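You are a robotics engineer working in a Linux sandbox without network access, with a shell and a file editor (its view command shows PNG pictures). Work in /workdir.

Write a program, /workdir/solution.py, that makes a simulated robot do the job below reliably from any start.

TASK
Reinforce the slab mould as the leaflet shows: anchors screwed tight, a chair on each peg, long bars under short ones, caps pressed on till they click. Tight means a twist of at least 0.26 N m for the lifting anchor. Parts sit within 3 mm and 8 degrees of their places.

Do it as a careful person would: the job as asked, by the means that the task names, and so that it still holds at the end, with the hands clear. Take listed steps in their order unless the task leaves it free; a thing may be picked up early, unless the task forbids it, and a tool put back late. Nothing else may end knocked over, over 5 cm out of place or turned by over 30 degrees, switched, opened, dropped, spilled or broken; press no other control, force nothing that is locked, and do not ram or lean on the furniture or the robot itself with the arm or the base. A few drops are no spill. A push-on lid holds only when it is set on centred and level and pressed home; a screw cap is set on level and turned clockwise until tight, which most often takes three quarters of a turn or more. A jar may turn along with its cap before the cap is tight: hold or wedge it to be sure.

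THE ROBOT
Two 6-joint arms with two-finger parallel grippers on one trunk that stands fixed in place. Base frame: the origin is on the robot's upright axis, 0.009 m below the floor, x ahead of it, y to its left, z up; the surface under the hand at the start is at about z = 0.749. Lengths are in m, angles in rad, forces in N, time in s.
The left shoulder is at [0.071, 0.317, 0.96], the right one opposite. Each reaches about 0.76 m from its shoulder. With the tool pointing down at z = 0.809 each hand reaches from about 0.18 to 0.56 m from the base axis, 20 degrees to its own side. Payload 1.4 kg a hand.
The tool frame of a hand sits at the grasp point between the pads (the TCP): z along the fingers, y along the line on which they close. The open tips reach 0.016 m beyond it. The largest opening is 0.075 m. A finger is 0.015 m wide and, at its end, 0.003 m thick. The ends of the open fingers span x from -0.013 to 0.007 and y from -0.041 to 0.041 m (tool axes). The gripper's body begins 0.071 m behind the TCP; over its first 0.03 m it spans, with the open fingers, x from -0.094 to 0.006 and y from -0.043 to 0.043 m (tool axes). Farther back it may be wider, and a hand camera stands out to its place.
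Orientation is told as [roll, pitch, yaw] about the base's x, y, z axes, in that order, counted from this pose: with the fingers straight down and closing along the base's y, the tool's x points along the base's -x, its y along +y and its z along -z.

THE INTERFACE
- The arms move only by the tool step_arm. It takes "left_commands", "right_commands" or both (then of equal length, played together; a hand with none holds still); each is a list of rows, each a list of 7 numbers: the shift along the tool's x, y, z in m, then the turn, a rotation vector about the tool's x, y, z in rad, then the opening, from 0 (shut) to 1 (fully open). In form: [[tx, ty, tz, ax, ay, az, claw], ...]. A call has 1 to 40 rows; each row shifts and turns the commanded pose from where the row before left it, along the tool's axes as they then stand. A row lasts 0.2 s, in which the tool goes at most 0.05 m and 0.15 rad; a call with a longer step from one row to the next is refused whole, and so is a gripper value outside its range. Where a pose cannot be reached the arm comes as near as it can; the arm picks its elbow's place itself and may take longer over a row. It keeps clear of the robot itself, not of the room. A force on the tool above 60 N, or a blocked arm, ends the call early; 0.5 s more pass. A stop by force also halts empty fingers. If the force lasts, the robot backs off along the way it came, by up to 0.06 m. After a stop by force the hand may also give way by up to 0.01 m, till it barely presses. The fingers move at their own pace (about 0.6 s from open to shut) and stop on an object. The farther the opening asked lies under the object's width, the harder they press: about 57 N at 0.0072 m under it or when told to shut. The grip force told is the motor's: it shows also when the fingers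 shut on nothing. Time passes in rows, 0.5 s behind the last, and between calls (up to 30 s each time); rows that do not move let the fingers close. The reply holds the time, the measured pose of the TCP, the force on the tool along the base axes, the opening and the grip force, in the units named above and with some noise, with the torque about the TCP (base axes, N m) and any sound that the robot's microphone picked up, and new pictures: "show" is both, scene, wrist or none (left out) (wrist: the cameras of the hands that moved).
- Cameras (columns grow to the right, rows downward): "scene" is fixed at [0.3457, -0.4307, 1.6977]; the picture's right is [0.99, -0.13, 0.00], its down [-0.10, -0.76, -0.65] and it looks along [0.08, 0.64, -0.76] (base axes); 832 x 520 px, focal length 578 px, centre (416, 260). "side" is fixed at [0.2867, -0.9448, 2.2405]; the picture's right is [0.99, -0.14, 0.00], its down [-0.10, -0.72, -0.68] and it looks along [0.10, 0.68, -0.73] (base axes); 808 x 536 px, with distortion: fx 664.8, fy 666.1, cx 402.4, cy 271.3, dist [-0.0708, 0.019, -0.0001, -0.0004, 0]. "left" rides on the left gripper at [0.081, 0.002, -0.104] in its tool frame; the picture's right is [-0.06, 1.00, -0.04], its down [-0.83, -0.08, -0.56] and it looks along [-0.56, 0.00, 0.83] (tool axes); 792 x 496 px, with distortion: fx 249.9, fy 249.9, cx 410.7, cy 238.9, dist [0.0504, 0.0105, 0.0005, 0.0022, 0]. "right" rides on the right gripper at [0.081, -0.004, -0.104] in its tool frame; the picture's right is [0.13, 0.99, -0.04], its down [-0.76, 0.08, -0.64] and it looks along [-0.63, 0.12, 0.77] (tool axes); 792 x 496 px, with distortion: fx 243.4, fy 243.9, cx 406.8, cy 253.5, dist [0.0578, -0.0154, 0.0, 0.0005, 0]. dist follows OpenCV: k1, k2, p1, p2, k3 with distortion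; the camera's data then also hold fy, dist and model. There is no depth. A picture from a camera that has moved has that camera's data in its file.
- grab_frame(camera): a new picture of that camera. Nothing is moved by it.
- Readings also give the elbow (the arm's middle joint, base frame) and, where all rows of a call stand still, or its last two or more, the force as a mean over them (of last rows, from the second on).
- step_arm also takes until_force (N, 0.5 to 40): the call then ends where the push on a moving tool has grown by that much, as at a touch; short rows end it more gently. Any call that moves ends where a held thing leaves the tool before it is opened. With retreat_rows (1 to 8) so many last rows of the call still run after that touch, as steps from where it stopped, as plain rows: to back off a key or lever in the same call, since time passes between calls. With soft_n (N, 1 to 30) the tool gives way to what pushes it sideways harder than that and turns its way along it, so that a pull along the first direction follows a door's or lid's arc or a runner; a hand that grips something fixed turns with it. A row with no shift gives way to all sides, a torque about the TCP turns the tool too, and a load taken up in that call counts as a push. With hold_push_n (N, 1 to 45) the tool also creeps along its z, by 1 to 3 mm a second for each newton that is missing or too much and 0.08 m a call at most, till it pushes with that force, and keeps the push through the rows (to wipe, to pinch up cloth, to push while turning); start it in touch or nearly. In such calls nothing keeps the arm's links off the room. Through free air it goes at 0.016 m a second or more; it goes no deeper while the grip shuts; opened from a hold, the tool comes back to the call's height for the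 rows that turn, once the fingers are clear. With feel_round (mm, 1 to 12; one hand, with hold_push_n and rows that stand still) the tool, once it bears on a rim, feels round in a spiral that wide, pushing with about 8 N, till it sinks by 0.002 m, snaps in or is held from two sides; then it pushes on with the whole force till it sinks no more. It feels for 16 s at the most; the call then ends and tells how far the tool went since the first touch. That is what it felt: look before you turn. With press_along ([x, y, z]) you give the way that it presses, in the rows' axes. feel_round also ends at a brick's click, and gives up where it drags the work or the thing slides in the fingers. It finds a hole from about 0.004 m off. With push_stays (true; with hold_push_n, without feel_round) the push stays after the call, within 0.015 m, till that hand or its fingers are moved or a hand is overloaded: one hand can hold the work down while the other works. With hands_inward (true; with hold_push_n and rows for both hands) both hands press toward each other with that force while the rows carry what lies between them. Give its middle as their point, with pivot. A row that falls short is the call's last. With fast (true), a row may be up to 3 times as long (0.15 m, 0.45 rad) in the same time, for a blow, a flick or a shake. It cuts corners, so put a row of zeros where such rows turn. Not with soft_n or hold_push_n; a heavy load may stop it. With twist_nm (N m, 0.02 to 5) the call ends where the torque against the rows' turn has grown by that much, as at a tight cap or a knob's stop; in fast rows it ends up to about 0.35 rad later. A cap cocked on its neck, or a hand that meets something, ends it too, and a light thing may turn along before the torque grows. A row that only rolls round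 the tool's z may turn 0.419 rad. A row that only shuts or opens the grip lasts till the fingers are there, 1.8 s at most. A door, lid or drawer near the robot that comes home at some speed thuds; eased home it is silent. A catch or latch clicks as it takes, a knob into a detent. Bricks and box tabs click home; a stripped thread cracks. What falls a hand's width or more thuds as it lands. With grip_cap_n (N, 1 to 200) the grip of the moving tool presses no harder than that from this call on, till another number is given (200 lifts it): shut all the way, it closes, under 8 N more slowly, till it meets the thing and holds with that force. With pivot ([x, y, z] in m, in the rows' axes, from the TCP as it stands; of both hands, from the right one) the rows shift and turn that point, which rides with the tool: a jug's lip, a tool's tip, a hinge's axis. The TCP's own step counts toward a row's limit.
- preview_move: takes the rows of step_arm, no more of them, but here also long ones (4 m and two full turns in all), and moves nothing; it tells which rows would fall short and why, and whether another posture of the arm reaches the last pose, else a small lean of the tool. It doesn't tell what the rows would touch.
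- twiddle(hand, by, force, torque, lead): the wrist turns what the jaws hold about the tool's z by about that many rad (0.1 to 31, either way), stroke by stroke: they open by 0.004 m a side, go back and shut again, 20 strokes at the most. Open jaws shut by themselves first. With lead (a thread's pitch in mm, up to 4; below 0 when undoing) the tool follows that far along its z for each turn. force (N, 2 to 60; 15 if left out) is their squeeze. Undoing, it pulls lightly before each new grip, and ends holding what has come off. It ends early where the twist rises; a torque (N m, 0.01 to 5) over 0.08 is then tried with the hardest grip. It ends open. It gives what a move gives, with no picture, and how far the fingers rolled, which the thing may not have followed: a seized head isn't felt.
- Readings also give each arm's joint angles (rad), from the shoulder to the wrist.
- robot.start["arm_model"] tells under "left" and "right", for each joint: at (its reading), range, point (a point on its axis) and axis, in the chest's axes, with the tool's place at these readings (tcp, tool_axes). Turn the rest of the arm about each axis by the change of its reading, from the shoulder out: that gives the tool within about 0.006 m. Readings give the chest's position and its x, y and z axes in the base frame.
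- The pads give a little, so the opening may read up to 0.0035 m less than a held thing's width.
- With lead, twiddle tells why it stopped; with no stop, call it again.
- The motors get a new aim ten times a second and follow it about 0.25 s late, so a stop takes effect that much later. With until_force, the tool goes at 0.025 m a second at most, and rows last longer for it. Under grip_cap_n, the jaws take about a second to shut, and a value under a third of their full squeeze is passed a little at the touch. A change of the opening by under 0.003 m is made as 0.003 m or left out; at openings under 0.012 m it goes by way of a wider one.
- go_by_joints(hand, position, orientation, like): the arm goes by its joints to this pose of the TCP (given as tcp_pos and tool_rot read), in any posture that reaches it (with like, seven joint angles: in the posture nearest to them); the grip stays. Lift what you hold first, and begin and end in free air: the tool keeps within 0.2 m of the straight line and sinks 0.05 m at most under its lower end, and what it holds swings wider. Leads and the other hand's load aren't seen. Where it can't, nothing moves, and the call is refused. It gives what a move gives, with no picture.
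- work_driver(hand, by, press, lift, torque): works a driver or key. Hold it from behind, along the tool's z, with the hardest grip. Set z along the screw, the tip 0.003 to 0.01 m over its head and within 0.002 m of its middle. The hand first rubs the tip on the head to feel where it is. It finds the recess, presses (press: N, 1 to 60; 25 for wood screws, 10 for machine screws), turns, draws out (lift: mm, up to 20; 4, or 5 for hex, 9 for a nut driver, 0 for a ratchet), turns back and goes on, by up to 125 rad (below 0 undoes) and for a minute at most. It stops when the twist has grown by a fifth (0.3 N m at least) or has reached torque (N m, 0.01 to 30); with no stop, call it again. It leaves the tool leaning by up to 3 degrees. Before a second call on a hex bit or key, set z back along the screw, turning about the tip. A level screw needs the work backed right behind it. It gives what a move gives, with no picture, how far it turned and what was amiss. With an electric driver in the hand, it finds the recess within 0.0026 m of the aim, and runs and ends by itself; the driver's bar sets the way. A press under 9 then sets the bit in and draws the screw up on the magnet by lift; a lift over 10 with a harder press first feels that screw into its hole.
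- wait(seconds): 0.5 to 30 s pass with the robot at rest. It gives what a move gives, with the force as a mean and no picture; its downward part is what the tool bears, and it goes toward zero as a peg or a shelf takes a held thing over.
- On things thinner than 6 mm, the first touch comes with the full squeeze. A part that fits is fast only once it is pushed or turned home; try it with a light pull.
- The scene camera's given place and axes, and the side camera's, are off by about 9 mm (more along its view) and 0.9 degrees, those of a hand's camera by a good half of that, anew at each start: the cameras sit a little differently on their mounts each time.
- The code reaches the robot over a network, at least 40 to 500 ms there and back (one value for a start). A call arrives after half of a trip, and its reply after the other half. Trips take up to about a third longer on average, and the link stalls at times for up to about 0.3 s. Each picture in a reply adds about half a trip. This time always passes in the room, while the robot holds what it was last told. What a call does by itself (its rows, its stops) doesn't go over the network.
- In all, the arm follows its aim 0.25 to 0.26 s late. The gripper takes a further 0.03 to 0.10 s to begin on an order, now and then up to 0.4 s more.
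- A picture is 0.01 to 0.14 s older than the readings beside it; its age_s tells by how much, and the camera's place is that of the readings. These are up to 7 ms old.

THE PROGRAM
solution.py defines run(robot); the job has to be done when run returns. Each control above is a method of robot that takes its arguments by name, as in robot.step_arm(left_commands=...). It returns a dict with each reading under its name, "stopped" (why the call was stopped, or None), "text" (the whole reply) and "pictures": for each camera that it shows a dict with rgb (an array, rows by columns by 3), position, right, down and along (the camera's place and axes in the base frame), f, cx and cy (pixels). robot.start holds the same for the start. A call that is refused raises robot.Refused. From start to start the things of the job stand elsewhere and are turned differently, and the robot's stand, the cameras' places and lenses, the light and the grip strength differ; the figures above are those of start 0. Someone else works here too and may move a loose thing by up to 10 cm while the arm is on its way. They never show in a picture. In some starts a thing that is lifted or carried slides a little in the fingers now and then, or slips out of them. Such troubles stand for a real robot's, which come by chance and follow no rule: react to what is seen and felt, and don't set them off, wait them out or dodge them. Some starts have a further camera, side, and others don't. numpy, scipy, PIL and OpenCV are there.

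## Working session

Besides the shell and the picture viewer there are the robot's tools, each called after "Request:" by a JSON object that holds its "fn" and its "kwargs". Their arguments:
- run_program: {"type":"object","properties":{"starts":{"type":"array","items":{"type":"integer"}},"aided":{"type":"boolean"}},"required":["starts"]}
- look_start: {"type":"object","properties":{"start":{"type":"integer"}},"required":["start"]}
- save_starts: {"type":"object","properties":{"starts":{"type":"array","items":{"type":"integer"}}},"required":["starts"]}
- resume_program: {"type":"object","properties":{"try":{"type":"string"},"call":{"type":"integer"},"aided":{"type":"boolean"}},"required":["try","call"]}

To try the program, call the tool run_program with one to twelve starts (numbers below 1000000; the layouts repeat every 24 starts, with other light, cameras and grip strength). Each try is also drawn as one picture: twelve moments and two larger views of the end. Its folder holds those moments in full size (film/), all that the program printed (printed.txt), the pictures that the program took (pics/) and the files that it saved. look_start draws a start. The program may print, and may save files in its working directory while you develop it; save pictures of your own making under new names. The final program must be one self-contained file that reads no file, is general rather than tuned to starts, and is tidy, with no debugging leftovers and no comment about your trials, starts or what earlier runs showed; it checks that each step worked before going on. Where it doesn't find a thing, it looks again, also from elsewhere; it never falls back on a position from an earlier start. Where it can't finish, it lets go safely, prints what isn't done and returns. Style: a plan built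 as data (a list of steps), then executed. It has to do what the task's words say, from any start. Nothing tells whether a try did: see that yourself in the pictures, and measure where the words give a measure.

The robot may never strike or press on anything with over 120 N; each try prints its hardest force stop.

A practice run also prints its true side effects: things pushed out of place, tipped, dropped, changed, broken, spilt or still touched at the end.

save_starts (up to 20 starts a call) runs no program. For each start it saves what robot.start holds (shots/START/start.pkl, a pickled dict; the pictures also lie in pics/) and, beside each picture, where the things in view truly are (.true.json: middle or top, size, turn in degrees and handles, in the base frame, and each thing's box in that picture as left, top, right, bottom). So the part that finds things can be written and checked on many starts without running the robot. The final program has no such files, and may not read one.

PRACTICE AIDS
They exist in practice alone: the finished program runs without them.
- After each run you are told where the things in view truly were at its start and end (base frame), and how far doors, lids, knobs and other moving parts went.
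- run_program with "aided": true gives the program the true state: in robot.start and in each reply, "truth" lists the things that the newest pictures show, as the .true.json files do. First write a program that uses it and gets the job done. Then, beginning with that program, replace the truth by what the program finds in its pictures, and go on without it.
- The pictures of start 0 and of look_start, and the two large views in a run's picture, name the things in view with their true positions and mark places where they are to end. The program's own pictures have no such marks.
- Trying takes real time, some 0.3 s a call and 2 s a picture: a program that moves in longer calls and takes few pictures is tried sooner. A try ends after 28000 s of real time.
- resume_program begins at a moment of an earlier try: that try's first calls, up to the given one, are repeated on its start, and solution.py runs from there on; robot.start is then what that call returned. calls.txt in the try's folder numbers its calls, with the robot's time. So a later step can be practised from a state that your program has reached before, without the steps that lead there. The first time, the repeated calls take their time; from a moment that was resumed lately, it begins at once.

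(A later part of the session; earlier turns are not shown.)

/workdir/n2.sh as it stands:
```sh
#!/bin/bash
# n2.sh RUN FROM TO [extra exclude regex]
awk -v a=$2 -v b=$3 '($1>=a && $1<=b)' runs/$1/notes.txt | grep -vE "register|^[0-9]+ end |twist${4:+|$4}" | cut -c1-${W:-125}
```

```bash
cd /workdir && cat src/s8b_hands.py
```

```text
# ---------------------------------------------------------------------------- handling parts

ENTRY = {ANCHOR: 2, CHAIR: 8, CAP: 5, LONG_BAR: 26, SHORT_BAR: 16}
PROUD = {ANCHOR: 7, CHAIR: 0, CAP: 3.4, LONG_BAR: 0, SHORT_BAR: 0}
THREAD_PITCH, TIGHT_TORQUE = 1.75, 0.5
CAP_FORCE, GREATEST_LAG = 49, 0.2
LEAST_RISE = 0.02
NUDGE = np.array([[4, 16, 0], [12, 11, 0], [4, 0, 0]]) * MM
WIGGLES = [side * angle * joint for angle in (0.12, 0.2, 0.3, 0.3) for joint in np.eye(6)[3:] for side in (1, -1)]


def misfit(thing, pose):
    """The step from a thing to the nearest twin of a pose."""
    twins = pose @ thing.kind.twins
    step = difference(thing.pose, twins[np.argmax((twins[:, :3, :3] * thing.pose[:3, :3]).sum((1, 2)))])
    if thing.kind is not CHAIR:
        step[3:] -= thing.axis * (step[3:] @ thing.axis)
    return step


def pinched(hold):
    """The pose into which closing pads push a part: its axis midway between them, and in line if it nearly was."""
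    axis = hold[:3, 2]
    flat = unit(axis * [1, abs(axis[1]) > 0.15, 1])
    contact = hold[:3, 3] + axis * ((0.008 * UP - hold[:3, 3]) @ axis)
    return nudged(shift(*contact * [1, 0, 1]), np.r_[0, 0, 0, np.cross(axis, flat)]) @ shift(*-contact) @ hold


def ends_met(bar, sights):
    """A bar slid along its axis till its ends lie where its grey gives way to the background.

    The more obliquely an end is seen, the shorter it looks and the less it counts.
    """
    radius, _, half = bar.solid.half
    offsets, slide, total = np.arange(-48, 49) / 4 * MM, np.zeros(3), 0.05
    for (view, mask), way in itertools.product(sights, (bar.axis, -bar.axis)):
        towards = unit(view.eye - bar.middle - half * way)
        slope, side = towards @ way, unit(np.cross(way, towards))
        rim = bar.middle + half * way + np.sign(slope) * radius * np.cross(way, side)
        pixels = view.project(rim + np.outer(np.arange(-2, 3) * MM, side)[:, None] + np.outer(offsets, way))
        if sample(mask, pixels[:, 20:-20], False).all() and -0.75 < slope < 0.45:
            (miss,), (rise,) = edge_offsets(tint(view.colour(pixels).mean(0), 0, 2)[None], offsets, np.positive)
            weight = (rise > 0.08) / (0.4 + 2 * abs(slope)) ** 2
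            note("end", np.sign(way.sum()), slope, rise, (miss + 0.003 * max(-slope, 1.5 * slope)) * 1e3 * np.sign(way.sum()))  # DEBUG
            slide, total = slide + weight * (miss + 0.003 * max(-slope, 1.5 * slope)) * way, total + weight
    return replace(bar, pose=shift(*slide / total) @ bar.pose)


def looseness(view):
    """How many times less exact than usual the camera's pose is, which grows as the elbow straightens."""
    return 1 + 5 * max(0.9 - view.joints[2], 0)


def about(point, angles):
    """Turns about the upright through a point."""
    return shift(*point) @ turn(2, angles) @ shift(*-point)


class Eyes(Mover):
    """Measures parts on the bench, in the hand and in the mould."""

    def register(self, view):
        """Correct a view, and its arm while it stays near, by the mould's floor and the parts fixed on it."""
        bench, loose = self.bench, looseness(view)
        floor = view.cover([apply(bench.mould.pose, grid([-1, 1], [-1, 1], [0]) * [*INNER + 6, 0] * bench.size)])
        covered = grow(view.cover([solid.corners for solid in bench.solids()]), 4)
        marks = [(part, view, bench.unhidden(view, part, part)) for part in bench.fixed if part.kind not in BARS]
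        marks.append((bench.mould, view, view.clear & floor & (1 - covered)))
        spread, spans = np.repeat([0.001, 0.002, 0], [3, 3, 1]) * loose, np.geomspace(3 + loose, 1.5, 5)
        seen = replace(bench.mould, pose=view.tool).fitted([], spread, np.eye(3), spans, marks)
        note("register", seen.match, seen.seen, difference(seen.pose, view.tool) * 1e3)  # DEBUG
        if seen.match > 0.45 and seen.seen > 200 and norm(view.tool[:3, 3] - bench.mould.middle) < 0.3:
            view.arm.drift = view.tool @ inv(seen.pose) @ view.arm.drift
            view.place(np.zeros(6))
        return view

    def sight(self, view, part, span):
        """A resting part as one view shows it, sought within so many millimetres."""
        spread, axes = freedom(part, span * MM / 2, span / 100 * (part.kind is CHAIR or abs(part.axis[2]) < 0.9))
        spread[2], spread[4] = 0.0003 * looseness(view) ** 1.5, 0
        sights = [(view, self.bench.unhidden(view, part, part))]
        seen = max((part.fitted(sights, spread, axes, np.geomspace(first, 1.5, 6)) for first in (3, span)),
                   key=lambda fit: fit.match)
        for offset in ring(0.8 * span * MM, 0)[::4] if seen.match < 0.7 else []:
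            fit = replace(part, pose=shift(*offset) @ part.pose).fitted(sights, spread, axes, np.geomspace(5, 1.5, 6))
            seen = fit if fit.match > seen.match + 0.05 else seen
        if part.kind in BARS:
            seen = ends_met(seen, sights)
        elif part.kind is CAP:
            seen = faced(sights, seen)
        note("sight", part.kind.name, seen.match, seen.seen, difference(part.pose, seen.pose) * 1e3)  # DEBUG
        show(view, seen, sights[0][1])  # DEBUG
        return seen

    def inspect(self, part, views=()):
        """Measure a part's whole pose from three sides; a bar is looked at squarely, end by end."""
        views, corners = list(views), part.solid.corners
        for end in np.split(corners, 2) if part.kind in BARS else []:
            views.append(self.register(self.look_at(end[::6], square_to=part.axis)))
        while len(views) < 3:
            views.append(self.register(self.look_at(corners[::6], unlike=views)))
        sights = [(view, self.bench.unhidden(view, part, part)) for view in views]
        spread = [0.004] * 3 + [0.06, 0.06, 0.15 * (part.kind is CHAIR), 0]
        seen = max((part.fitted(sights, spread, part.pose[:3, :3], np.geomspace(span, 1.5, 7)) for span in (4, 12)),
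                   key=lambda fit: fit.match)
        if part.kind in BARS:
            rough = ends_sought(self.bench, sights, seen)
            seen = ends_met(seen if norm(rough.middle - seen.middle) < 0.007 else rough, sights)
        elif part.kind is CAP:
            seen = faced(sights, seen)
        note("inspect", part.kind.name, seen.match, seen.seen, difference(part.pose, seen.pose) * 1e3)  # DEBUG
        for view, mask in sights: show(view, seen, mask)  # DEBUG
        if seen.match < 0.42:
            raise Lost(part)
        part.move(seen.pose)

    def check_hold(self, view):
        """See how the held part lies in the fingers.

        The outline of a ribbed bar tells little of its depth and pitch, so these change only on strong evidence.
        """
        arm, part = view.arm, view.arm.held
        part.move(view.tool @ arm.hold)
        sights = [(view, self.bench.unhidden(view, part, part))]
        closing = view.tool[:3, 1]
        axes = np.c_[np.cross(closing, part.axis), closing, part.axis]
        spin = 0.06 * (part.kind is CHAIR)
        give, enough, gain = (0.25, 0.3, 0.3) if part.kind in BARS else (1, 0.65, 0.08)
        seen = part.fitted(sights, [give * MM, 0.0007, MM, 0.015, 0.03 * give, spin, 0], axes, (4, 3, 2, 1.5, 1.5))
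        for swing in sorted(np.arange(-6, 7) / 4, key=abs):
            if seen.match > (enough if swing else enough + 0.15):
                break
            guess = replace(part, pose=view.tool @ shift(z=0.008) @ turn(1, swing) @ shift(z=-0.008) @ arm.hold)
            fit = guess.fitted(sights, [0.005, 0.002, 0.005, 0.1, 0.2, 4 * spin, 0], axes, (9, 6, 4, 3, 2, 1.5, 1.5))
            seen = fit if fit.match > seen.match + gain + 0.1 * abs(swing) and fit.seen > 60 else seen
        note("hold", arm.gap * 1e3, seen.match, seen.seen, difference(arm.hold, inv(view.tool) @ seen.pose) * 1e3)  # DEBUG
        show(view, seen, sights[0][1])  # DEBUG
        if seen.match > 0.45 and seen.seen > 30:
            part.move(seen.pose)
            arm.hold = inv(view.tool) @ seen.pose


class Hands(Eyes):
    """Picks parts up, seats them, screws and presses."""

    def __init__(self, rig, bench):
        super().__init__(rig, bench)
        self.planner = Planner(rig.arms, bench)

    def aim(self, arm, joints, last, push=0.0, way=-UP):
        """The command that brings soft joints from the last angles to new ones against their friction, and pushes."""
        force = push * way + UP * (WEIGHT[arm.held.kind] if arm.held else 0)
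        give = force @ jacobian(joints, shift(z=0.012))[:3] / STIFFNESS
        return np.clip(joints + arm.bias + np.tanh((joints - last) / 0.002) * FRICTION + give, JOINT_LOW, JOINT_HIGH)

    def servo(self, arm, tool, push=0.0, look=False):
        """One step of bringing the tool exactly to a pose nearby."""
        joints = arm.joints_for(tool)
        if joint_room(joints) < -0.03:
            raise Trouble(f"the {arm.name} hand can't reach its pose")
        views = self.follow(arm, [self.aim(arm, joints, arm.links, push)], look=look)
        if not push:
            arm.bias = np.clip(arm.bias + 0.5 * (joints - arm.links), -BIAS_LIMIT, BIAS_LIMIT)
        note("servo", push, difference(tool, arm.tool) * 1e3, arm.force)  # DEBUG
        if not push and norm((arm.tool - tool)[:3, 3]) > 0.018:
            raise Trouble(f"the {arm.name} hand has met something")
        return views[0] if look else None

    def settle(self, arm, tool, within, point=(0, 0, 0.01)):
        """Servo till a point in the tool's frame is near its place, above all sideways. Returns its miss."""
        for _ in range(5):
            self.servo(arm, tool)
            miss = apply(arm.tool, point) - apply(tool, point)
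            if norm(miss * [1, 1, 0.4]) < within:
                break
        return miss

    def grip(self, arm, opening):
        """Move the fingers while the arm presses on nothing."""
        arm.opening = opening
        self.follow(arm, [self.aim(arm, arm.motors, arm.motors)], rest=2)

    def approach(self, touch):
        """Look at a part from just above and reach down to it. Returns the tool's pose for the part as seen."""
        arm, part, tool = touch.arm, touch.part, touch.tool
        on_part = inv(part.pose) @ tool
        self.planner.failed.append(tool)
        for hidden in (False, True):
            arm.opening = self.planner.opening(arm, part, tool) if touch.opening is None else touch.opening
            view = self.register(self.go(arm, arm.joints_for(raised(tool, HOVER)), look=True)[0])
            seen = part if hidden else self.sight(view, part, 12)
            if hidden or seen.match > 0.5 and seen.seen > 70:
                break
            self.inspect(part)
        part.move(seen.pose)
        if norm((part.pose @ on_part - tool)[:3, 3]) > 0.004 * (1 + looseness(view)):
            self.planner.failed.pop()
            raise Trouble(f"the {part.kind.name} has moved")
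        if self.bench.clearance((part.pose @ on_part)[None], self.balls(arm), part)[0] < -0.002:
            raise Trouble(f"the hand lacks room at the {part.kind.name}")
        for height in (0.045, 0.03, 0.016, 0.006):
            view = self.servo(arm, raised(part.pose @ on_part, height), look=height == 0.016 and arm.links[2] < 0.9)
            seen = view and self.sight(view, part, 6)
            if seen and seen.match > 0.6 and seen.seen > 70:
                part.move(seen.pose)
            if height == 0.016 and touch.cost > 1:
                self.settle(arm, raised(part.pose @ on_part, height), 0.001)
        return part.pose @ on_part

    def grasp(self, touch):
        if norm(self.settle(touch.arm, self.approach(touch), 0.0015)) > 0.004:
            raise Trouble(f"the fingers don't get round the {touch.part.kind.name}")
        self.take(touch.arm, touch.part)
        self.planner.failed.pop()

    def pick_up(self, touch):
        """Grasp a part, lift it and see how it is held."""
        self.grasp(touch)
        arm, start = touch.arm, touch.arm.tool
        view = self.lift(arm)
        if arm.tool[2, 3] < start[2, 3] + LEAST_RISE and arm.force[2] < -8:
            view = self.wiggle_loose(arm, start)
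        self.check_hold(view)

    def wiggle_loose(self, arm, start):
        """Work a part that sticks loose under a steady pull, or else let it go. Returns the view of it in the hand."""
        part, pulling = arm.held, self.aim(arm, arm.links, arm.links, push=-18)
        for wiggle in WIGGLES:
            self.follow(arm, [np.clip(pulling + wiggle, JOINT_LOW, JOINT_HIGH)])
            note("TUG", wiggle, arm.force, difference(start, arm.tool) * 1e3, arm.gap * 1e3)  # DEBUG
            if arm.tool[2, 3] > start[2, 3] + LEAST_RISE:
                return self.follow(arm, [pulling], look=True)[0]
        self.servo(arm, start)
        self.let_go(arm)
        self.planner.failed.append(start)
        raise Trouble(f"the {part.kind.name} is stuck")

    def drag(self, touch):
        """Slide a part over the bench with the fingertips pressed on its top."""
        arm, part, tool = touch.arm, touch.part, self.approach(touch)
        push = 3.5 + WEIGHT[part.kind]
        self.settle(arm, raised(tool, 0.002), 0.0015)
        self.servo(arm, tool, push)
        joints = arm.joints_for(shift(*np.outer(touch.drag, np.linspace(0, 1, 8))) @ tool)
        joints = joints[joint_room(joints) > -0.03]
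        way = 0.4 * unit(touch.drag) - UP
        self.follow(arm, [self.aim(arm, b, a, push, way) for a, b in zip([joints[0], *joints], joints)], pace=0.2)
        note("drag", touch.drag * 1e3, (arm.tool - tool)[:3, 3] * 1e3)  # DEBUG
        part.move(shift(*touch.drag) @ part.pose)
        self.grip(arm, 0)
        if arm.gap > 0.002:
            self.grip(arm, arm.gap + 0.005)
        self.lift(arm, look=False)

    def shove(self, touch):
        """Nudge a part along with the end of a bar, from the left and the right in turn, and put the bar back."""
        arm, upright = touch.arm, touch.tool @ inv(touch.stick.tool) @ touch.stick.part.pose
        self.planner.failed.append(touch.tool)
        self.pick_up(touch.stick)
        tool = upright @ inv(arm.hold)
        nudges = [NUDGE * [1, (-1) ** k, 1] + [ahead, 0, 0]
                  for k, ahead in enumerate(np.arange(0, norm(touch.drag), 0.004))]
        steps = np.vstack([np.outer([0.05, 0.02, 0], UP), apply(turn(2, heading(touch.drag)), np.vstack(nudges))])
        joints = arm.joints_for(shift(*steps.T) @ tool)
        joints = joints[np.cumprod(joint_room(joints) > -0.03) > 0]
        self.go(arm, joints[0])
        self.follow(arm, [self.aim(arm, b, a) for a, b in zip(joints, joints[1:])], pace=0.2)
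        note("shove", touch.drag * 1e3, (arm.tool - tool)[:3, 3] * 1e3, len(joints), len(steps))  # DEBUG
        touch.part.move(shift(*touch.drag) @ touch.part.pose)
        self.check_hold(self.lift(arm))
        self.set_down(arm, self.planner.put_away(arm).target)

    def take(self, arm, part):
        """Shut the fingers on the part that is between them."""
        opening = arm.opening
        self.grip(arm, 0)
        narrow, wide = WIDTHS[part.kind][0] * part.size, 2 * part.solid.half[0]
        note("take", arm.gap / part.size)  # DEBUG
        if not narrow - 0.004 < arm.gap < wide + 0.003:
            self.grip(arm, opening)
            raise Lost(part)
        arm.held, arm.hold = part, pinched(inv(arm.tool) @ part.pose)
        self.planner.origins.append(replace(part))

    def let_go(self, arm):
        self.rig.command(arm, self.aim(arm, arm.motors, arm.motors, WEIGHT[arm.held.kind] / 2))
        part, arm.held = arm.held, None
        self.grip(arm, self.planner.opening(arm, part, arm.tool))

    def lift(self, arm, look=True):
        """Draw the hand straight up, as far as it goes. Returns the view from there."""
        joints = arm.joints_for(raised(arm.tool, np.array([0, 0.006, 0.018, 0.034, HOVER - 0.005])))
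        joints = np.vstack([arm.links, joints[joint_room(joints) > -0.03]])
        arm.bias = np.zeros(6)
        views = self.follow(arm, [self.aim(arm, b, a) for a, b in zip(joints, joints[1:])] or [arm.motors], look=look)
        return views[0] if look else None

    def carry(self, arm, target, exact):
        """Bring the held part to just above a target. Returns the twin of it that the part is turned to."""
        part = arm.held
        sweeps = range(16, 3, -2) if exact and part.kind is ANCHOR else [0]
        cost, tool, _ = self.planner.best_sweep(arm, part, target, arm.hold[None], sweeps)
        if cost == np.inf:
            raise Trouble(f"the {part.kind.name} is held so that it can't be put there")
        target = tool @ arm.hold
        self.planner.failed.append(tool)
        view = self.go(arm, arm.joints_for(raised(tool, HOVER)), look=True)[0]
        lowest = (ENTRY[part.kind] * exact + 7) * part.size
        for heights in ((OVERHEAD - 0.002, lowest + 0.008, lowest), ()):
            part.move(view.tool @ arm.hold)
            self.check_hold(self.register(view))
            if np.abs(difference(tool, target @ inv(arm.hold)) / np.repeat([0.005, 0.12], 3)).max() > 1:
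                self.planner.failed.pop()
                raise Trouble(f"the {part.kind.name} has slid in the fingers")
            for height in heights:
                view = self.servo(arm, shift(z=height) @ target @ inv(arm.hold), look=height == lowest)
        self.planner.failed.pop()
        return target

    def seat(self, arm, target):
        """Lower the held part into its seat, trying beside it where it doesn't go in."""
        part = arm.held
        entry = ENTRY[part.kind] * part.size
        foot = apply(arm.hold, -UP * part.solid.half[2] * (part.kind not in BARS))
        for offset in np.vstack([np.zeros((2, 3)), ring(0.0016, 0)[[0, 12, 4, 16, 8, 20]]]):
            tool = shift(*offset) @ target @ inv(arm.hold)
            self.settle(arm, shift(z=entry + 0.003) @ tool, 0.0008, foot)
            self.servo(arm, shift(z=entry - 0.003) @ tool, push=0.5)
            if part.kind in BARS:
                self.servo(arm, shift(z=0.006) @ tool)
                miss = self.settle(arm, shift(z=0.001) @ tool, 0.001, foot) - 0.004 * UP
            else:
                self.servo(arm, shift(z=-0.002) @ tool, push=3)
                miss = apply(arm.tool, foot) - apply(tool, foot)
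            note("seat", miss * 1e3)  # DEBUG
            if miss[2] < (0.0007 if part.kind is CAP else 0.0025):
                return
        raise Trouble(f"the {part.kind.name} does not go into its seat")

    def set_down(self, arm, target):
        """Put the held part on the bench top or the mould's floor."""
        part, target = arm.held, self.carry(arm, target, exact=False)
        for height, push in ((0.002, 0.1), (-0.002, 1)):
            self.servo(arm, shift(z=height) @ target @ inv(arm.hold), push)
        part.move(target)
        self.let_go(arm)
        part.move(part.settled())
        view = self.lift(arm, look=part.kind in BARS)
        if view:
            self.inspect(part, [self.register(view)])

    def stroke(self, arm, anchor):
        """Turn the held anchor clockwise as far as the arm can. Returns the angle, and whether it is tight."""
        start, step = arm.tool, 0.05
        tools = about(anchor.middle, -step * np.arange(70)) @ start
        free = self.planner.costs(arm, tools, self.planner.balls(arm, anchor), anchor) < 3
        tools = tools[:np.argmin(np.r_[[True] * 3, free[3:], False])]
        joints = arm.joints_for(tools[::2])
        path = [self.aim(arm, b, a, 3) for a, b in zip(joints, joints[1:])]

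        def turned():
            return (heading(start[:3, 1]) - heading(arm.tool[:3, 1]) + 1) % (2 * PI) - 1

        stop, _ = self.rig.play({arm: path}, twist_nm=0.7 * TIGHT_TORQUE)
        for tool in tools[max(int(turned() / step), 0) + 1:][:12] if stop else []:
            self.servo(arm, tool, push=2)
            note("twist", turned(), arm.torque)  # DEBUG
            if arm.torque[2] > TIGHT_TORQUE:
                break
        note("stroke", len(path), turned(), arm.torque, arm.force, (arm.tool - tools[-1])[:3, 3] * 1e3, bool(stop))  # DEBUG
        return turned(), arm.torque[2] > TIGHT_TORQUE

    def comes_off(self, arm):
        """Whether the held part follows a light pull upward."""
        tool = arm.tool
        self.servo(arm, tool, push=-7)
        free = arm.tool[2, 3] - tool[2, 3] > 0.007
        note("pull", (arm.tool - tool)[:3, 3] * 1e3, arm.force)  # DEBUG
        if not free:
            self.servo(arm, tool, push=2)
        return free

    def screw(self, anchor, goal):
        """Screw an anchor that stands on its stud down till it is tight, stroke by stroke."""
        holds, own = holds_of(anchor)
        holds, total = holds[(holds[:, 2, 2] < -0.8) & (own == 0)], 0.0
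        while total < 2 * PI * (PROUD[ANCHOR] / THREAD_PITCH + 3):
            options = [(*self.planner.best_sweep(arm, anchor, anchor.pose, holds, range(16, 3, -2)), arm)
                       for arm in self.rig.arms if self.rig.carrier in (arm, None)]
            cost, tool, sweep, arm = min(options, key=lambda option: option[0])
            if cost == np.inf:
                raise Trouble("the anchor can't be reached for turning")
            if not arm.held:
                self.grasp(Touch(arm, anchor, tool, 0))
            elif total:
                self.let_go(arm)
                back = arm.joints_for(about(anchor.middle, np.arange(-sweep, 1) * 2 * PI / ANCHOR.spins) @ tool)
                self.follow(arm, back[np.argmin(norm(back - arm.links, axis=1)):], pace=1.5, fast=True)
                self.servo(arm, tool)
                self.take(arm, anchor)
            turned, tight = self.stroke(arm, anchor)
            if total < 1 and self.comes_off(arm):
                self.planner.failed.append(tool)
                raise Trouble("the anchor's thread has not caught")
            total += max(turned, 0.5)
            proud = anchor.middle[2] - goal[2, 3] - THREAD_PITCH * anchor.size * turned / (2 * PI)
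            anchor.move(shift(z=max(proud, 0)) @ goal)
            if tight:
                return
        raise Trouble("the anchor does not get tight")

    def press(self, cap):
        """Press a cap down with the shut fingertips, harder and harder till it clicks.

        The push leans a little toward the line from the wrist, which is the arm's softest joint.
        """
        top = cap.middle + UP * (cap.solid.half[2] - 0.002)
        azimuth, tilt = grid(np.arange(-6, 7) / 4, np.arange(0.08, 0.8, 0.03)).T
        options = []
        for arm in self.rig.arms:
            tools = (shift(*top) @ turn(2, heading(top - arm.base[:3, 3]) + azimuth) @ turn(1, PI - tilt)
                     @ shift(z=-FINGER[0, 2]))
            cost = self.planner.costs(arm, tools, hand_balls(arm, 0, 0), cap) + np.abs(azimuth) + 8 * np.abs(tilt - 0.2)
            options.append((cost.min(), arm, tools[cost.argmin()]))
        cost, arm, tool = min(options, key=lambda option: option[0])
        if cost == np.inf:
            raise Trouble("the cap can't be reached for pressing")
        arm.opening = 0
        self.register(self.go(arm, arm.joints_for(raised(tool, 0.03)), look=True)[0])
        for height in (0.018, 0.009, 0.003):
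            self.servo(arm, raised(tool, height))
        lean = unit(tool[:3, :3] @ (WRIST_TO_TCP + WRIST_LINK * UP)) * [1, 1, 0]
        way, joints, commands = lean * min(1, 0.28 / norm(lean)) - UP, arm.joints_for(tool), [arm.command]
        for push in range(3, 2 * CAP_FORCE, 6):
            commands.append(self.aim(arm, joints, arm.links, push, way))
            if self.rig.clicked or arm.force[2] > CAP_FORCE or (
                    norm((forward(commands[-1]) - forward(arm.motors))[:3, 3]) > GREATEST_LAG):
                break
            self.follow(arm, commands[-1:])
        note("press", self.rig.clicked, arm.force, norm((forward(arm.command) - forward(arm.motors))[:3, 3]))  # DEBUG
        self.follow(arm, commands[-2::-1])
        self.lift(arm, look=False)
```

```bash
cd /workdir && cat src/s9_job.py src/z_debug.py
```

```text
# ---------------------------------------------------------------------------- the job

@dataclass(eq=False)
class Step:
    """One part and its place: nominal millimetres from the middle of the mould's floor, and its turn."""
    kind: Kind
    place: np.ndarray
    turned: np.ndarray = field(default_factory=lambda: np.eye(4))

    def __str__(self):
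        return f"{self.kind.name} at {self.place[0]:.0f}, {self.place[1]:.0f} mm"


PLAN = ([Step(ANCHOR, stud + 28.2 * UP) for stud in STUDS]
        + [Step(CHAIR, peg + 23.4 * UP) for peg in PEGS]
        + [Step(LONG_BAR, np.array([x, 0, 25.4]), turn(0, PI / 2) @ turn(2, PI / 2)) for x in (60, -60)]
        + [Step(SHORT_BAR, np.array([0, y, 35.4]), turn(1, PI / 2)) for y in (-110, 0, 110)]
        + [Step(CAP, peg + 48 * UP) for peg in PEGS])
ATTEMPTS = 60
DEAREST_WAY = 10


def bench_cells(bench):
    cells = bench.dropped(plane_cells(bench.ground @ shift(0.05), (0.3, 0.55), 0.02).reshape(-1, 3)) + 0.012 * UP
    return cells[(bench.clearance(shift(*cells.T), np.zeros((1, 4))) > 0.01) & (cells[:, 0] > 0.1)]


def survey(rig, postures):
    """Calibrate the arms and find the mould. Returns the bench and the views that were taken."""
    for arm in rig.arms:
        rig.command(arm, arm.motors)
        arm.opening = FULL_GAP
    views = [view for joints in postures for view in rig.play({arm: [joints] for arm in rig.arms}, look=True)[1]]
    calibration = Calibration(rig.arms, views)
    rig.play({arm: [PARKED[arm.name]] for arm in rig.arms})
    points = calibration.solve()
    bench = Bench(calibration.views, points)
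    mover, cells = Mover(rig, bench), bench_cells(bench)
    for arm in rig.arms:
        views = []
        for peg in PEGS[[1, 2, 4, 5]]:
            around = apply(bench.mould.pose, (ring(50, 0)[::3] + peg * 0.6) * bench.size)
            views.append(mover.look_at(around, arms=[arm], unlike=views[-1:]))
            calibration.add(views[-1])
    for _ in range(8):
        calibration.add(mover.look_at(cells, need=unseen(bench, calibration.views, cells)))
    points = calibration.solve()
    return Bench(calibration.views, points), calibration.views


def unseen(bench, views, cells):
    """How much each cell still needs to be looked at."""
    return np.exp(-3 * sum(bench.worth(view, view.pose[None], cells)[0] ** 2 for view in views))


def sits(part, pose):
    """Whether a part is at a pose, with some allowance for what the cameras miss."""
    off = misfit(part, pose)
    return norm(off[:2]) < 0.002 and abs(off[2]) < 0.0023 and norm(off[3:]) < 0.1


def is_set_on(part, goal):
    """Whether a part stands on its seat, or has gone part of the way home from there."""
    start = shift(z=PROUD[part.kind] * part.size) @ goal
    off = misfit(part, start)
    engaged = PROUD[part.kind] and off[2] > 0 and norm(off[:2]) < 0.004 and norm(off[3:]) < 0.12
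    return engaged or sits(part, start)


class Worker(Hands):
    """Carries out the steps of the plan and checks each one."""

    def __init__(self, rig, bench):
        super().__init__(rig, bench)
        self.chosen = self.last_seen = None
        self.done, self.jostled = {}, False
        self.seatings = dict.fromkeys(PLAN, 0)

    @property
    def to_do(self):
        return [step for step in PLAN if step not in self.done]

    def search(self, kinds, views, around=None):
        """Look, from more and more places, till parts of some kinds are found."""
        cells = bench_cells(self.bench)
        for count in range(14):
            doubtful = []
            if len(views) >= 3:
                kinds, doubtful = find_parts(self.bench, views, kinds)
                note("search", [k.name for k in kinds], [(d.kind.name, round(float(d.match), 2)) for d in doubtful[:3]])  # DEBUG
            if not kinds:
                return
            doubtful = [part for part in doubtful if part.kind in kinds and part.match > 0.35]
            if doubtful and count % 2 == 0:
                view = self.look_at(doubtful[0].solid.corners[::4], unlike=views[-2:])
            else:
                away = 0 if around is None else norm((cells - around)[:, :2], axis=1) / (0.1 + 0.04 * count)
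                need = np.exp(-away ** 2) * unseen(self.bench, views, cells)
                view = self.look_at(cells, need=need, unlike=views[-1:])
            views.append(self.register(view))

    def find_again(self, kind, around):
        """Search for a part that has gone astray. In the mould, where it may be near its place, look closer."""
        count = len(self.bench.parts)
        self.search([kind], [], around)
        for part in self.bench.parts[count:]:
            if self.bench.in_mould(part.middle):
                self.inspect(part)

    def measure(self, part, pose, view):
        """See how a part sits. One view will do for a small part that it shows clearly at the pose it should have."""
        seen = self.sight(view, part, 4) if part.kind in (CHAIR, CAP) else None
        if seen and seen.match > 0.6 and seen.seen > 100 and sits(seen, pose):
            part.move(seen.pose)
        else:
            self.inspect(part, [view])

    def fetch(self, touch):
        """Pick a part up, or slide it and see where it has got to."""
        part = self.chosen = touch.part
        if not touch.drag.any():
            self.pick_up(touch)
        else:
            (self.shove if touch.stick else self.drag)(touch)
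            self.bench.parts.remove(part)
            self.find_again(part.kind, part.middle)

    def rescue(self, parts):
        """Get at one of some parts that lie badly, or first at a neighbour that is in the way."""
        touch = cheapest(map(self.planner.last_resort, parts))
        if touch.cost > 6:
            others = [part for part in self.bench.loose if part not in parts and part.kind not in BARS
                      and norm(part.middle - touch.part.middle) < 0.13]
            touch = cheapest([touch, *map(self.planner.last_resort, others)])
        note("ASIDE" if touch.part not in parts else "ODD" if not touch.drag.any() else "SHOVE" if touch.stick else "PUSH", touch.cost, touch.arm.name, touch.part.middle, touch.arm.joints_for(touch.tool), touch.drag)  # DEBUG
        if touch.cost == np.inf:
            self.inspect(touch.part)
            raise Trouble(f"no way was found to get at the {touch.part.kind.name}")
        self.jostled |= touch.drag.any()
        self.fetch(touch)

    def advance(self, parts, step):
        """Take one of some parts a leg nearer to a step's goal."""
        goal = self.goal_of(step)
        leg = self.planner.next_leg(parts, goal)
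        note("LEG", (leg.grasp.arm if leg.grasp else self.rig.carrier).name, leg.cost, leg.target is goal, leg.grasp and leg.grasp.part.middle, leg.target[:3, 3])  # DEBUG
        if leg.grasp and (leg.cost > DEAREST_WAY or leg.grasp.cost > 3):
            self.rescue(parts)
            return
        if leg.grasp:
            self.fetch(leg.grasp)
        elif leg.cost > DEAREST_WAY:
            leg = self.planner.put_away(self.rig.carrier)
            note("AWAY", leg.cost, leg.target[:3, 2:].T)  # DEBUG
        arm, part = self.rig.carrier, self.rig.carrier.held
        if leg.target is not goal:
            self.set_down(arm, leg.target)
            return
        target = self.carry(arm, shift(z=PROUD[part.kind] * part.size) @ goal, exact=True)
        self.seat(arm, target)
        self.seatings[step] += 1
        part.move(target)
        if part.kind is ANCHOR:
            self.fasten(part, step)
        else:
            self.let_go(arm)
            self.measure(part, target, self.register(self.lift(arm)))

    def fasten(self, part, step):
        """Screw or press a part that is set on its seat."""
        goal = self.goal_of(step)
        if part.kind is ANCHOR:
            self.screw(part, goal)
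            arm = self.rig.carrier
            self.let_go(arm)
            self.inspect(part, [self.register(self.lift(arm))])
        elif part.kind is CAP:
            if not self.rig.clicked:
                self.press(part)
            if not self.rig.clicked:
                self.inspect(part)
                if part.middle[2] - goal[2, 3] > PROUD[CAP] * part.size / 2 or not is_set_on(part, goal):
                    raise Trouble("the cap has not gone home")
            self.rig.clicked = False
            part.move(goal)
        self.accept(part, step)

    def is_centred(self, part, step):
        """Whether a bar, which nothing guides along its length, is near enough to its place not to be laid anew."""
        along = misfit(part, self.goal_of(step))[:3] @ part.axis
        return part.kind not in BARS or abs(along) < (0.9 + 0.2 * self.seatings[step]) * MM

    def accept(self, part, step):
        """Count a step as done if its part sits as it should."""
        note("SITS", part.kind.name, -misfit(part, self.goal_of(step)).reshape(2, 3) @ self.bench.ground[:3, :3] * 1e3)  # DEBUG
        if sits(part, self.goal_of(step)) and self.is_centred(part, step):
            self.bench.fixed.append(part)
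            self.done[step] = part

    def recover(self, trouble):
        """Draw the hands back after a mishap, and look for a part that has gone astray."""
        lost = trouble.part if isinstance(trouble, Lost) else None
        if lost:
            self.bench.parts.remove(lost)
            self.last_seen = lost.middle
        for arm in self.rig.arms:
            if lost and arm.held is lost:
                arm.held, self.last_seen = None, arm.tool[:3, 3]
            if self.bench.clearance(arm.tool[None], self.balls(arm), arm.held)[0] < 0.01:
                self.lift(arm, look=False)
            self.jostled |= norm(arm.tool[:3, 3] - self.bench.mould.middle) < 0.2
        if lost:
            self.find_again(lost.kind, self.last_seen)

    def review(self):
        """See whether the chairs and bars that nothing lies on have been knocked; if so, take their steps up anew."""
        for step, part in reversed(list(self.done.items())):
            above = [self.done[later] for later in PLAN[PLAN.index(step) + 1:] if later in self.done]
            points = part_balls(part, part.pose)[:, :3]
            if part.kind in (CHAIR, *BARS) and all(other.solid.distance(points).min() > 0.012 for other in above):
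                self.bench.fixed.remove(self.done.pop(step))
                self.measure(part, self.goal_of(step), self.register(self.look_at(part.solid.corners[::6])))
                self.accept(part, step)
        self.jostled = False

    def goal_of(self, step):
        """The pose that a step's part is to have. A cap goes where its chair has been seen to stand."""
        goal = self.bench.mould.pose @ shift(*step.place * self.bench.size) @ step.turned
        if step.kind is CAP:
            chair = min((part for part in self.bench.fixed if part.kind is CHAIR),
                        key=lambda part: norm(part.middle - goal[:3, 3]))
            goal[:2, 3] = (goal[:2, 3] + chair.middle[:2]) / 2
        return goal

    def attempt(self, step):
        """Do the next thing that a step needs. Returns whether it is done, or an earlier step has to come first."""
        if step is not self.to_do[0]:
            return True
        kind, goal, arm = step.kind, self.goal_of(step), self.rig.carrier
        loose = [part for part in self.bench.loose if part.kind is kind]
        nearby = sorted((part for part in loose if self.bench.in_mould(part.middle)),
                        key=lambda part: norm(part.middle - goal[:3, 3]))[:1]
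        shaft = part_balls(Thing(kind, goal, self.bench.size), goal)[:, :3] + np.arange(8)[:, None, None] * 0.01 * UP
        strays = [part for part in self.bench.loose
                  if part.kind is not kind and part.solid.distance(shaft).min() < 0.005]
        if arm and arm.held.kind is kind:
            self.advance([arm.held], step)
        elif arm:
            self.set_down(arm, self.planner.put_away(arm).target)
        elif self.jostled:
            self.review()
        elif strays:
            self.rescue(strays)
        elif nearby and is_set_on(nearby[0], goal) and self.is_centred(nearby[0], step):
            self.fasten(nearby[0], step)
        elif loose:
            self.advance(nearby or [part for part in loose if part is self.chosen] or loose, step)
        else:
            self.find_again(kind, self.last_seen)
        return step in self.done

    def withdraw(self):
        """Put down whatever is held and take both hands out of the way."""
        if self.rig.carrier:
            self.set_down(self.rig.carrier, self.planner.put_away(self.rig.carrier).target)
        self.park(self.rig.arms)
        return True

    def persist(self, action, attempts):
        """Repeat an action till it tells of success, making good what goes wrong on the way."""
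        trouble = None
        for _ in range(attempts):
            try:
                if trouble:
                    pending, trouble = trouble, None
                    self.recover(pending)
                if action():
                    return
            except MISHAPS as mishap:
                note("TROUBLE", mishap, "" if isinstance(mishap, Trouble) else ("CRASH", [(f.name, f.lineno) for f in __import__("traceback").extract_tb(mishap.__traceback__)]))  # DEBUG
                trouble = mishap
        raise trouble or Trouble("the part does not come to sit in its place")

    def do(self, step):
        self.persist(lambda: self.attempt(step), ATTEMPTS)


def prepare(rig, swings=(0, 0.15, -0.15)):
    """Find the bench and its parts. If that fails, look again with the arms swung aside."""
    try:
        bench, views = survey(rig, SURVEY + swings[0] * np.eye(6)[0])
    except MISHAPS:
        if len(swings) == 1:
            raise
        return prepare(rig, swings[1:])
    worker = Worker(rig, bench)
    worker.search([step.kind for step in PLAN], list(views))
    return worker


def run(robot):
    try:
        worker = prepare(Rig(robot))
    except MISHAPS as mishap:
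        print(f"Nothing is done: {mishap}.")
        return
    try:
        while worker.to_do:
            worker.do(worker.to_do[0])
    except MISHAPS as mishap:
        print(f"Stopped: {mishap}. Not done: {'; '.join(map(str, worker.to_do))}.")
    try:
        worker.persist(worker.withdraw, 4)
    except MISHAPS as mishap:
        print(f"The hands are not clear: {mishap}.")


import pickle as _pk, time as _time, sys as _sys, types as _types, traceback as _tb, io as _io
_G = {'n': 0, 'notes': open('notes.txt', 'w'), 'tiles': 0}
def note(*a):
    f = lambda x: '[' + ' '.join('%.3g' % v if abs(v) < 1 and np.abs(x).max() < 1.5 else '%.1f' % v for v in np.round(np.ravel(x), 3)) + ']' if isinstance(x, np.ndarray) else '%.2f' % x if isinstance(x, float) else str(x)
    print(_G['n'], *map(f, a), file=_G['notes'], flush=True)
def show(view, thing, mask, S=200):
    import os; os.makedirs('tiles', exist_ok=True)
    pts = view.outline(thing.pieces, mask)[0]; uv = np.clip(view.project(np.vstack(thing.pieces) if thing.kind not in BARS or not len(pts) else pts), 0, [792, 496]); c = (uv.max(0) + uv.min(0)) / 2; k = S / ((uv.max(0) - uv.min(0)).max() * 1.3 + 16)
    im = cv2.warpAffine(view.rgb, np.array([[k, 0, S / 2 - k * c[0]], [0, k, S / 2 - k * c[1]]]), (S, S), flags=cv2.INTER_CUBIC); im = (255 * (im / 255.) ** .7).astype(np.uint8)
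    for u in view.project(pts)[::2]: cv2.circle(im, tuple(np.round(((u - c) * k + S / 2) * 16).astype(int).tolist()), 4, (0, 255, 255), -1, 8, 4)
    cv2.putText(im, '%d %.2f' % (_G['n'], thing.match), (2, 12), 0, .45, (255, 0, 0)); _G['tiles'] += 1
    cv2.imwrite('tiles/%04d_%03d.png' % (_G['n'], _G['tiles']), im[..., ::-1])
class _P(_pk.Pickler):
    def persistent_id(s, o):
        if isinstance(o, _Spy): return '_spy'
        if isinstance(o, Kind): return o.name.upper().replace(' ', '_')
        if isinstance(o, type) and globals().get(o.__name__) is o and o.__module__ == Rig.__module__: return o.__name__
class _U(_pk.Unpickler):
    def persistent_load(s, i): return _G.get('spy') if i == '_spy' else globals()[i]
class _Spy:
    def __init__(s, robot):
        s._r = robot; s.start = robot.start; s.Refused = robot.Refused; s.f = open('log.pkl', 'wb'); s.keep('start', {}, robot.start); _G['spy'] = s
    def keep(s, name, k, r):
        if isinstance(r, dict):
            for l in r['text'].splitlines():
                if not l.startswith(('t:', 'left_', 'right_', 'chest', 'left joints', 'right joints')) and l.strip(): note('TEXT', name, l[:230])
            r = dict(r, pictures={c: dict(v, rgb=cv2.imencode('.jpg', v['rgb'], [cv2.IMWRITE_JPEG_QUALITY, 96, cv2.IMWRITE_JPEG_SAMPLING_FACTOR, cv2.IMWRITE_JPEG_SAMPLING_FACTOR_444])[1]) for c, v in (r.get('pictures') or {}).items()})
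        else: note('REFUSED', name, r[:200])
        _pk.dump((name, k, r), s.f); s.f.flush()
    def __getattr__(s, name):
        def call(**k):
            _G['n'] += 1
            try: r = getattr(s._r, name)(**k)
            except s.Refused as e: s.keep(name, k, str(e)); raise
            s.keep(name, k, r); return r
        return call
_do, _prepare, _run = Worker.do, prepare, run
def _do2(self, step):
    note('STEP', len(self.bench.fixed), step, 'cpu', _time.process_time())
    for a in self.rig.arms: a.lens.__dict__.pop('features', None); a.lens.hand; a.lens.rgb = np.broadcast_to(np.uint8(0), (1, 1, 3))
    with open('state_%04d.pkl' % _G['n'], 'wb') as f: _P(f).dump(self)
    if len(self.bench.fixed) >= _G.get('until', 99): raise Trouble('debug end')
    return _do(self, step)
Worker.do = _do2
def prepare(rig, *a):
    if 'resume' not in _G: return _prepare(rig, *a)
    w = _U(open(_G['resume'], 'rb')).load(); _G['n'] = int(_G['resume'][-8:-4]); rig.__dict__.update(w.rig.__dict__); w.rig = rig; rig.clicked = False; w.done = dict(zip(PLAN, w.bench.fixed)); w.jostled = False; w.seatings = dict.fromkeys(PLAN, 0); w.planner.origins = []
    return w
def run(robot):
    spy = _Spy(robot)
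    if 'resume' in _G: Rig.__init__ = lambda s, r: None
    try: _run(spy)
    except Exception: note('CRASH', [(f.name, f.lineno) for f in _tb.extract_tb(_sys.exc_info()[2])][2:], repr(_sys.exc_info()[1])); print('CRASH', repr(_sys.exc_info()[1])[:80])
```

```bash
cd /workdir && W=150 ./n2.sh 053_start412 50 262 "servo" | head -90; cat runs/053_start412/printed.txt; ls runs/053_start412
```

```text
56 search [] [('chair', 0.3), ('anchor', 0.29), ('chair', 0.2)]
56 STEP 0 anchor at 0, -55 mm cpu 91.66
56 LEG left 5.32 False [0.368 0.031 0.762] [0.268 0.575 0.775]
59 sight anchor 0.86 109 [-0.6 0.7 -0.0 0.0 0.0 7.2]
67 take 33.82
68 hold 33.80 0.92 65 [-0.8 0.1 -0.5 0.2 13.4 0.3]
71 hold 33.80 0.69 76 [-0.2 0.0 0.2 -0.5 9.4 -0.7]
74 hold 33.80 0.90 72 [-0.3 0.0 -0.1 1.5 3.1 2.0]
79 LEG left 1.20 True [0.268 0.575 0.775] [0.501 0.209 0.796]
81 sight anchor 0.85 133 [0.457 1.1 -0.007 0 -0 -0]
87 take 34.02
88 TEXT step_arm stopped in row 7 (left hand): the held thing left the tool; the commanded pose is now the measured one
90 TROUBLE the anchor is not where it was 
96 search [] [('anchor', 0.54), ('anchor', 0.36), ('anchor', 0.29)]
96 LEG left 5.55 False [0.208 0.638 0.762] [0.559 0.222 0.783]
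98 sight anchor 0.90 162 [-0.2 0.5 -0.0 -0.0 0.0 6.9]
104 take 25.22
105 hold 25.20 0.89 73 [-0.6 0.2 0.1 -0.0 7.7 2.2]
107 hold 25.20 0.97 72 [-0.2 0.0 0.1 -0.0 4.0 0.7]
110 hold 25.20 0.96 73 [0.039 -0.018 0.029 -0 1.3 0.817]
115 LEG left 4.35 False [0.559 0.222 0.783] [0.277 0.588 0.775]
118 sight anchor 0.81 161 [3.5 -1.2 -0.0 0.0 0.0 -10.1]
124 take 33.82
125 hold 33.80 0.95 84 [-0.3 0.0 -0.1 1.6 10.3 2.3]
128 hold 33.80 0.81 78 [-0.0 0.0 -0.0 -2.4 8.8 -3.3]
131 hold 33.80 0.88 77 [-0.125 0.117 -0.039 0.505 -0.436 0.692]
136 LEG left 1.20 True [0.277 0.588 0.775] [0.501 0.209 0.796]
138 sight anchor 0.84 130 [0.743 0.442 -0.018 0 -0 -0]
144 take 33.82
145 hold 33.80 0.91 122 [-0.6 -0.0 0.3 2.8 -22.4 -0.0]
147 hold 33.80 0.97 125 [-0.0 0.1 0.0 1.6 0.8 0.0]
150 hold 33.80 0.92 125 [0.1 0.1 0.0 0.9 3.3 0.0]
156 seat [-0.7 0.2 -1.8]
157 stroke 34 3.38 [0.07 0.75 0.03] [9.3 -1.9 1.1] [0.5 2.6 -0.2] False
158 pull [0.231 -0.346 0.971] [-5.3 2.3 -7.8]
164 take 34.22
165 stroke 33 3.28 [-0.55 -0.99 0] [-2.0 1.0 1.8] [-0.4 3.9 -1.5] False
170 take 33.82
171 stroke 33 3.28 [-0.07 0.1 0.12] [2.1 -0.2 -0.7] [-0.5 4.9 -0.6] False
176 take 34.22
177 stroke 33 3.28 [-0.12 -0.09 0.14] [-0.7 -0.3 1.4] [-0.5 3.8 -0.7] False
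182 take 34.02
183 stroke 33 3.28 [-0.34 -0.78 0.08] [-0.3 -0.5 0.4] [0.4 5.4 -0.7] False
188 take 33.82
189 stroke 33 3.28 [-0.18 -0.09 0.08] [2.8 -0.1 1.0] [0.1 4.3 -1.0] False
194 take 34.02
195 stroke 33 3.28 [-0.08 -0.04 0.09] [-0.4 0.2 0.4] [-0.1 4.6 -1.6] False
200 take 33.82
201 TEXT step_arm stopped in row 20 (left hand): the torque grew by the amount asked; the commanded pose is now the measured one
210 stroke 33 2.05 [0.36 -0.94 0.73] [-0.6 -1.5 0.0] [-1.3 1.6 -0.4] True
217 inspect anchor 0.84 472 [-0.2 0.2 -0.7 2.0 -4.5 0.0]
217 SITS anchor [-0.2 0.2 -0.7 1.0 -4.9 -0.0]
217 STEP 1 anchor at 0, 55 mm cpu 113.71
217 LEG left inf True [0.87 -0.01 0.762] [0.478 0.316 0.796]
217 ASIDE 3.99 right [0.754 -0.035 0.755] [0.4 1.5 0.4 0.0 0.2 -1.0] [-0.049 -0.076 -0]
220 sight cap 0.93 147 [-1.8 -1.9 -0.0 0.0 0.0 0.0]
223 sight cap 0.91 165 [0.295 -0.454 -0.39 0 0 -0]
229 drag [-48.5 -75.8 -0.0] [-48.2 -77.0 -1.8]
239 search [] []
239 LEG left inf True [0.87 -0.01 0.762] [0.478 0.316 0.796]
239 ODD inf left [0.87 -0.01 0.762] [-0.2 nan nan nan -1.0 -0.7] [0 0 0]
247 inspect anchor 0.81 230 [0.9 -0.4 -0.6 -0.8 -0.8 6.2]
247 TROUBLE no way was found to get at the anchor 
247 LEG left inf True [0.871 -0.01 0.762] [0.478 0.316 0.796]
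247 ODD inf left [0.871 -0.01 0.762] [-0.4 nan nan nan 0.1 1.2] [0 0 0]
255 inspect anchor 0.79 247 [-1.9 0.4 0.2 -3.2 -8.1 3.4]
255 TROUBLE no way was found to get at the anchor 
255 LEG left inf True [0.869 -0.01 0.762] [0.478 0.316 0.796]
255 ODD inf left [0.869 -0.01 0.762] [-0.3 nan nan nan -0.6 2.7] [0 0 0]
262 inspect anchor 0.80 224 [0.9 -0.6 -0.1 4.4 12.1 -1.8]
262 TROUBLE no way was found to get at the anchor 
262 LEG left inf True [0.87 -0.01 0.762] [0.478 0.316 0.796]
262 ODD inf left [0.87 -0.01 0.762] [-0.3 nan nan nan -0.1 3.0] [0 0 0]
budget
calls.txt
film
film.png
log.pkl
notes.txt
pics
printed.txt
solution.py
state_0056.pkl
state_0217.pkl
tiles
```

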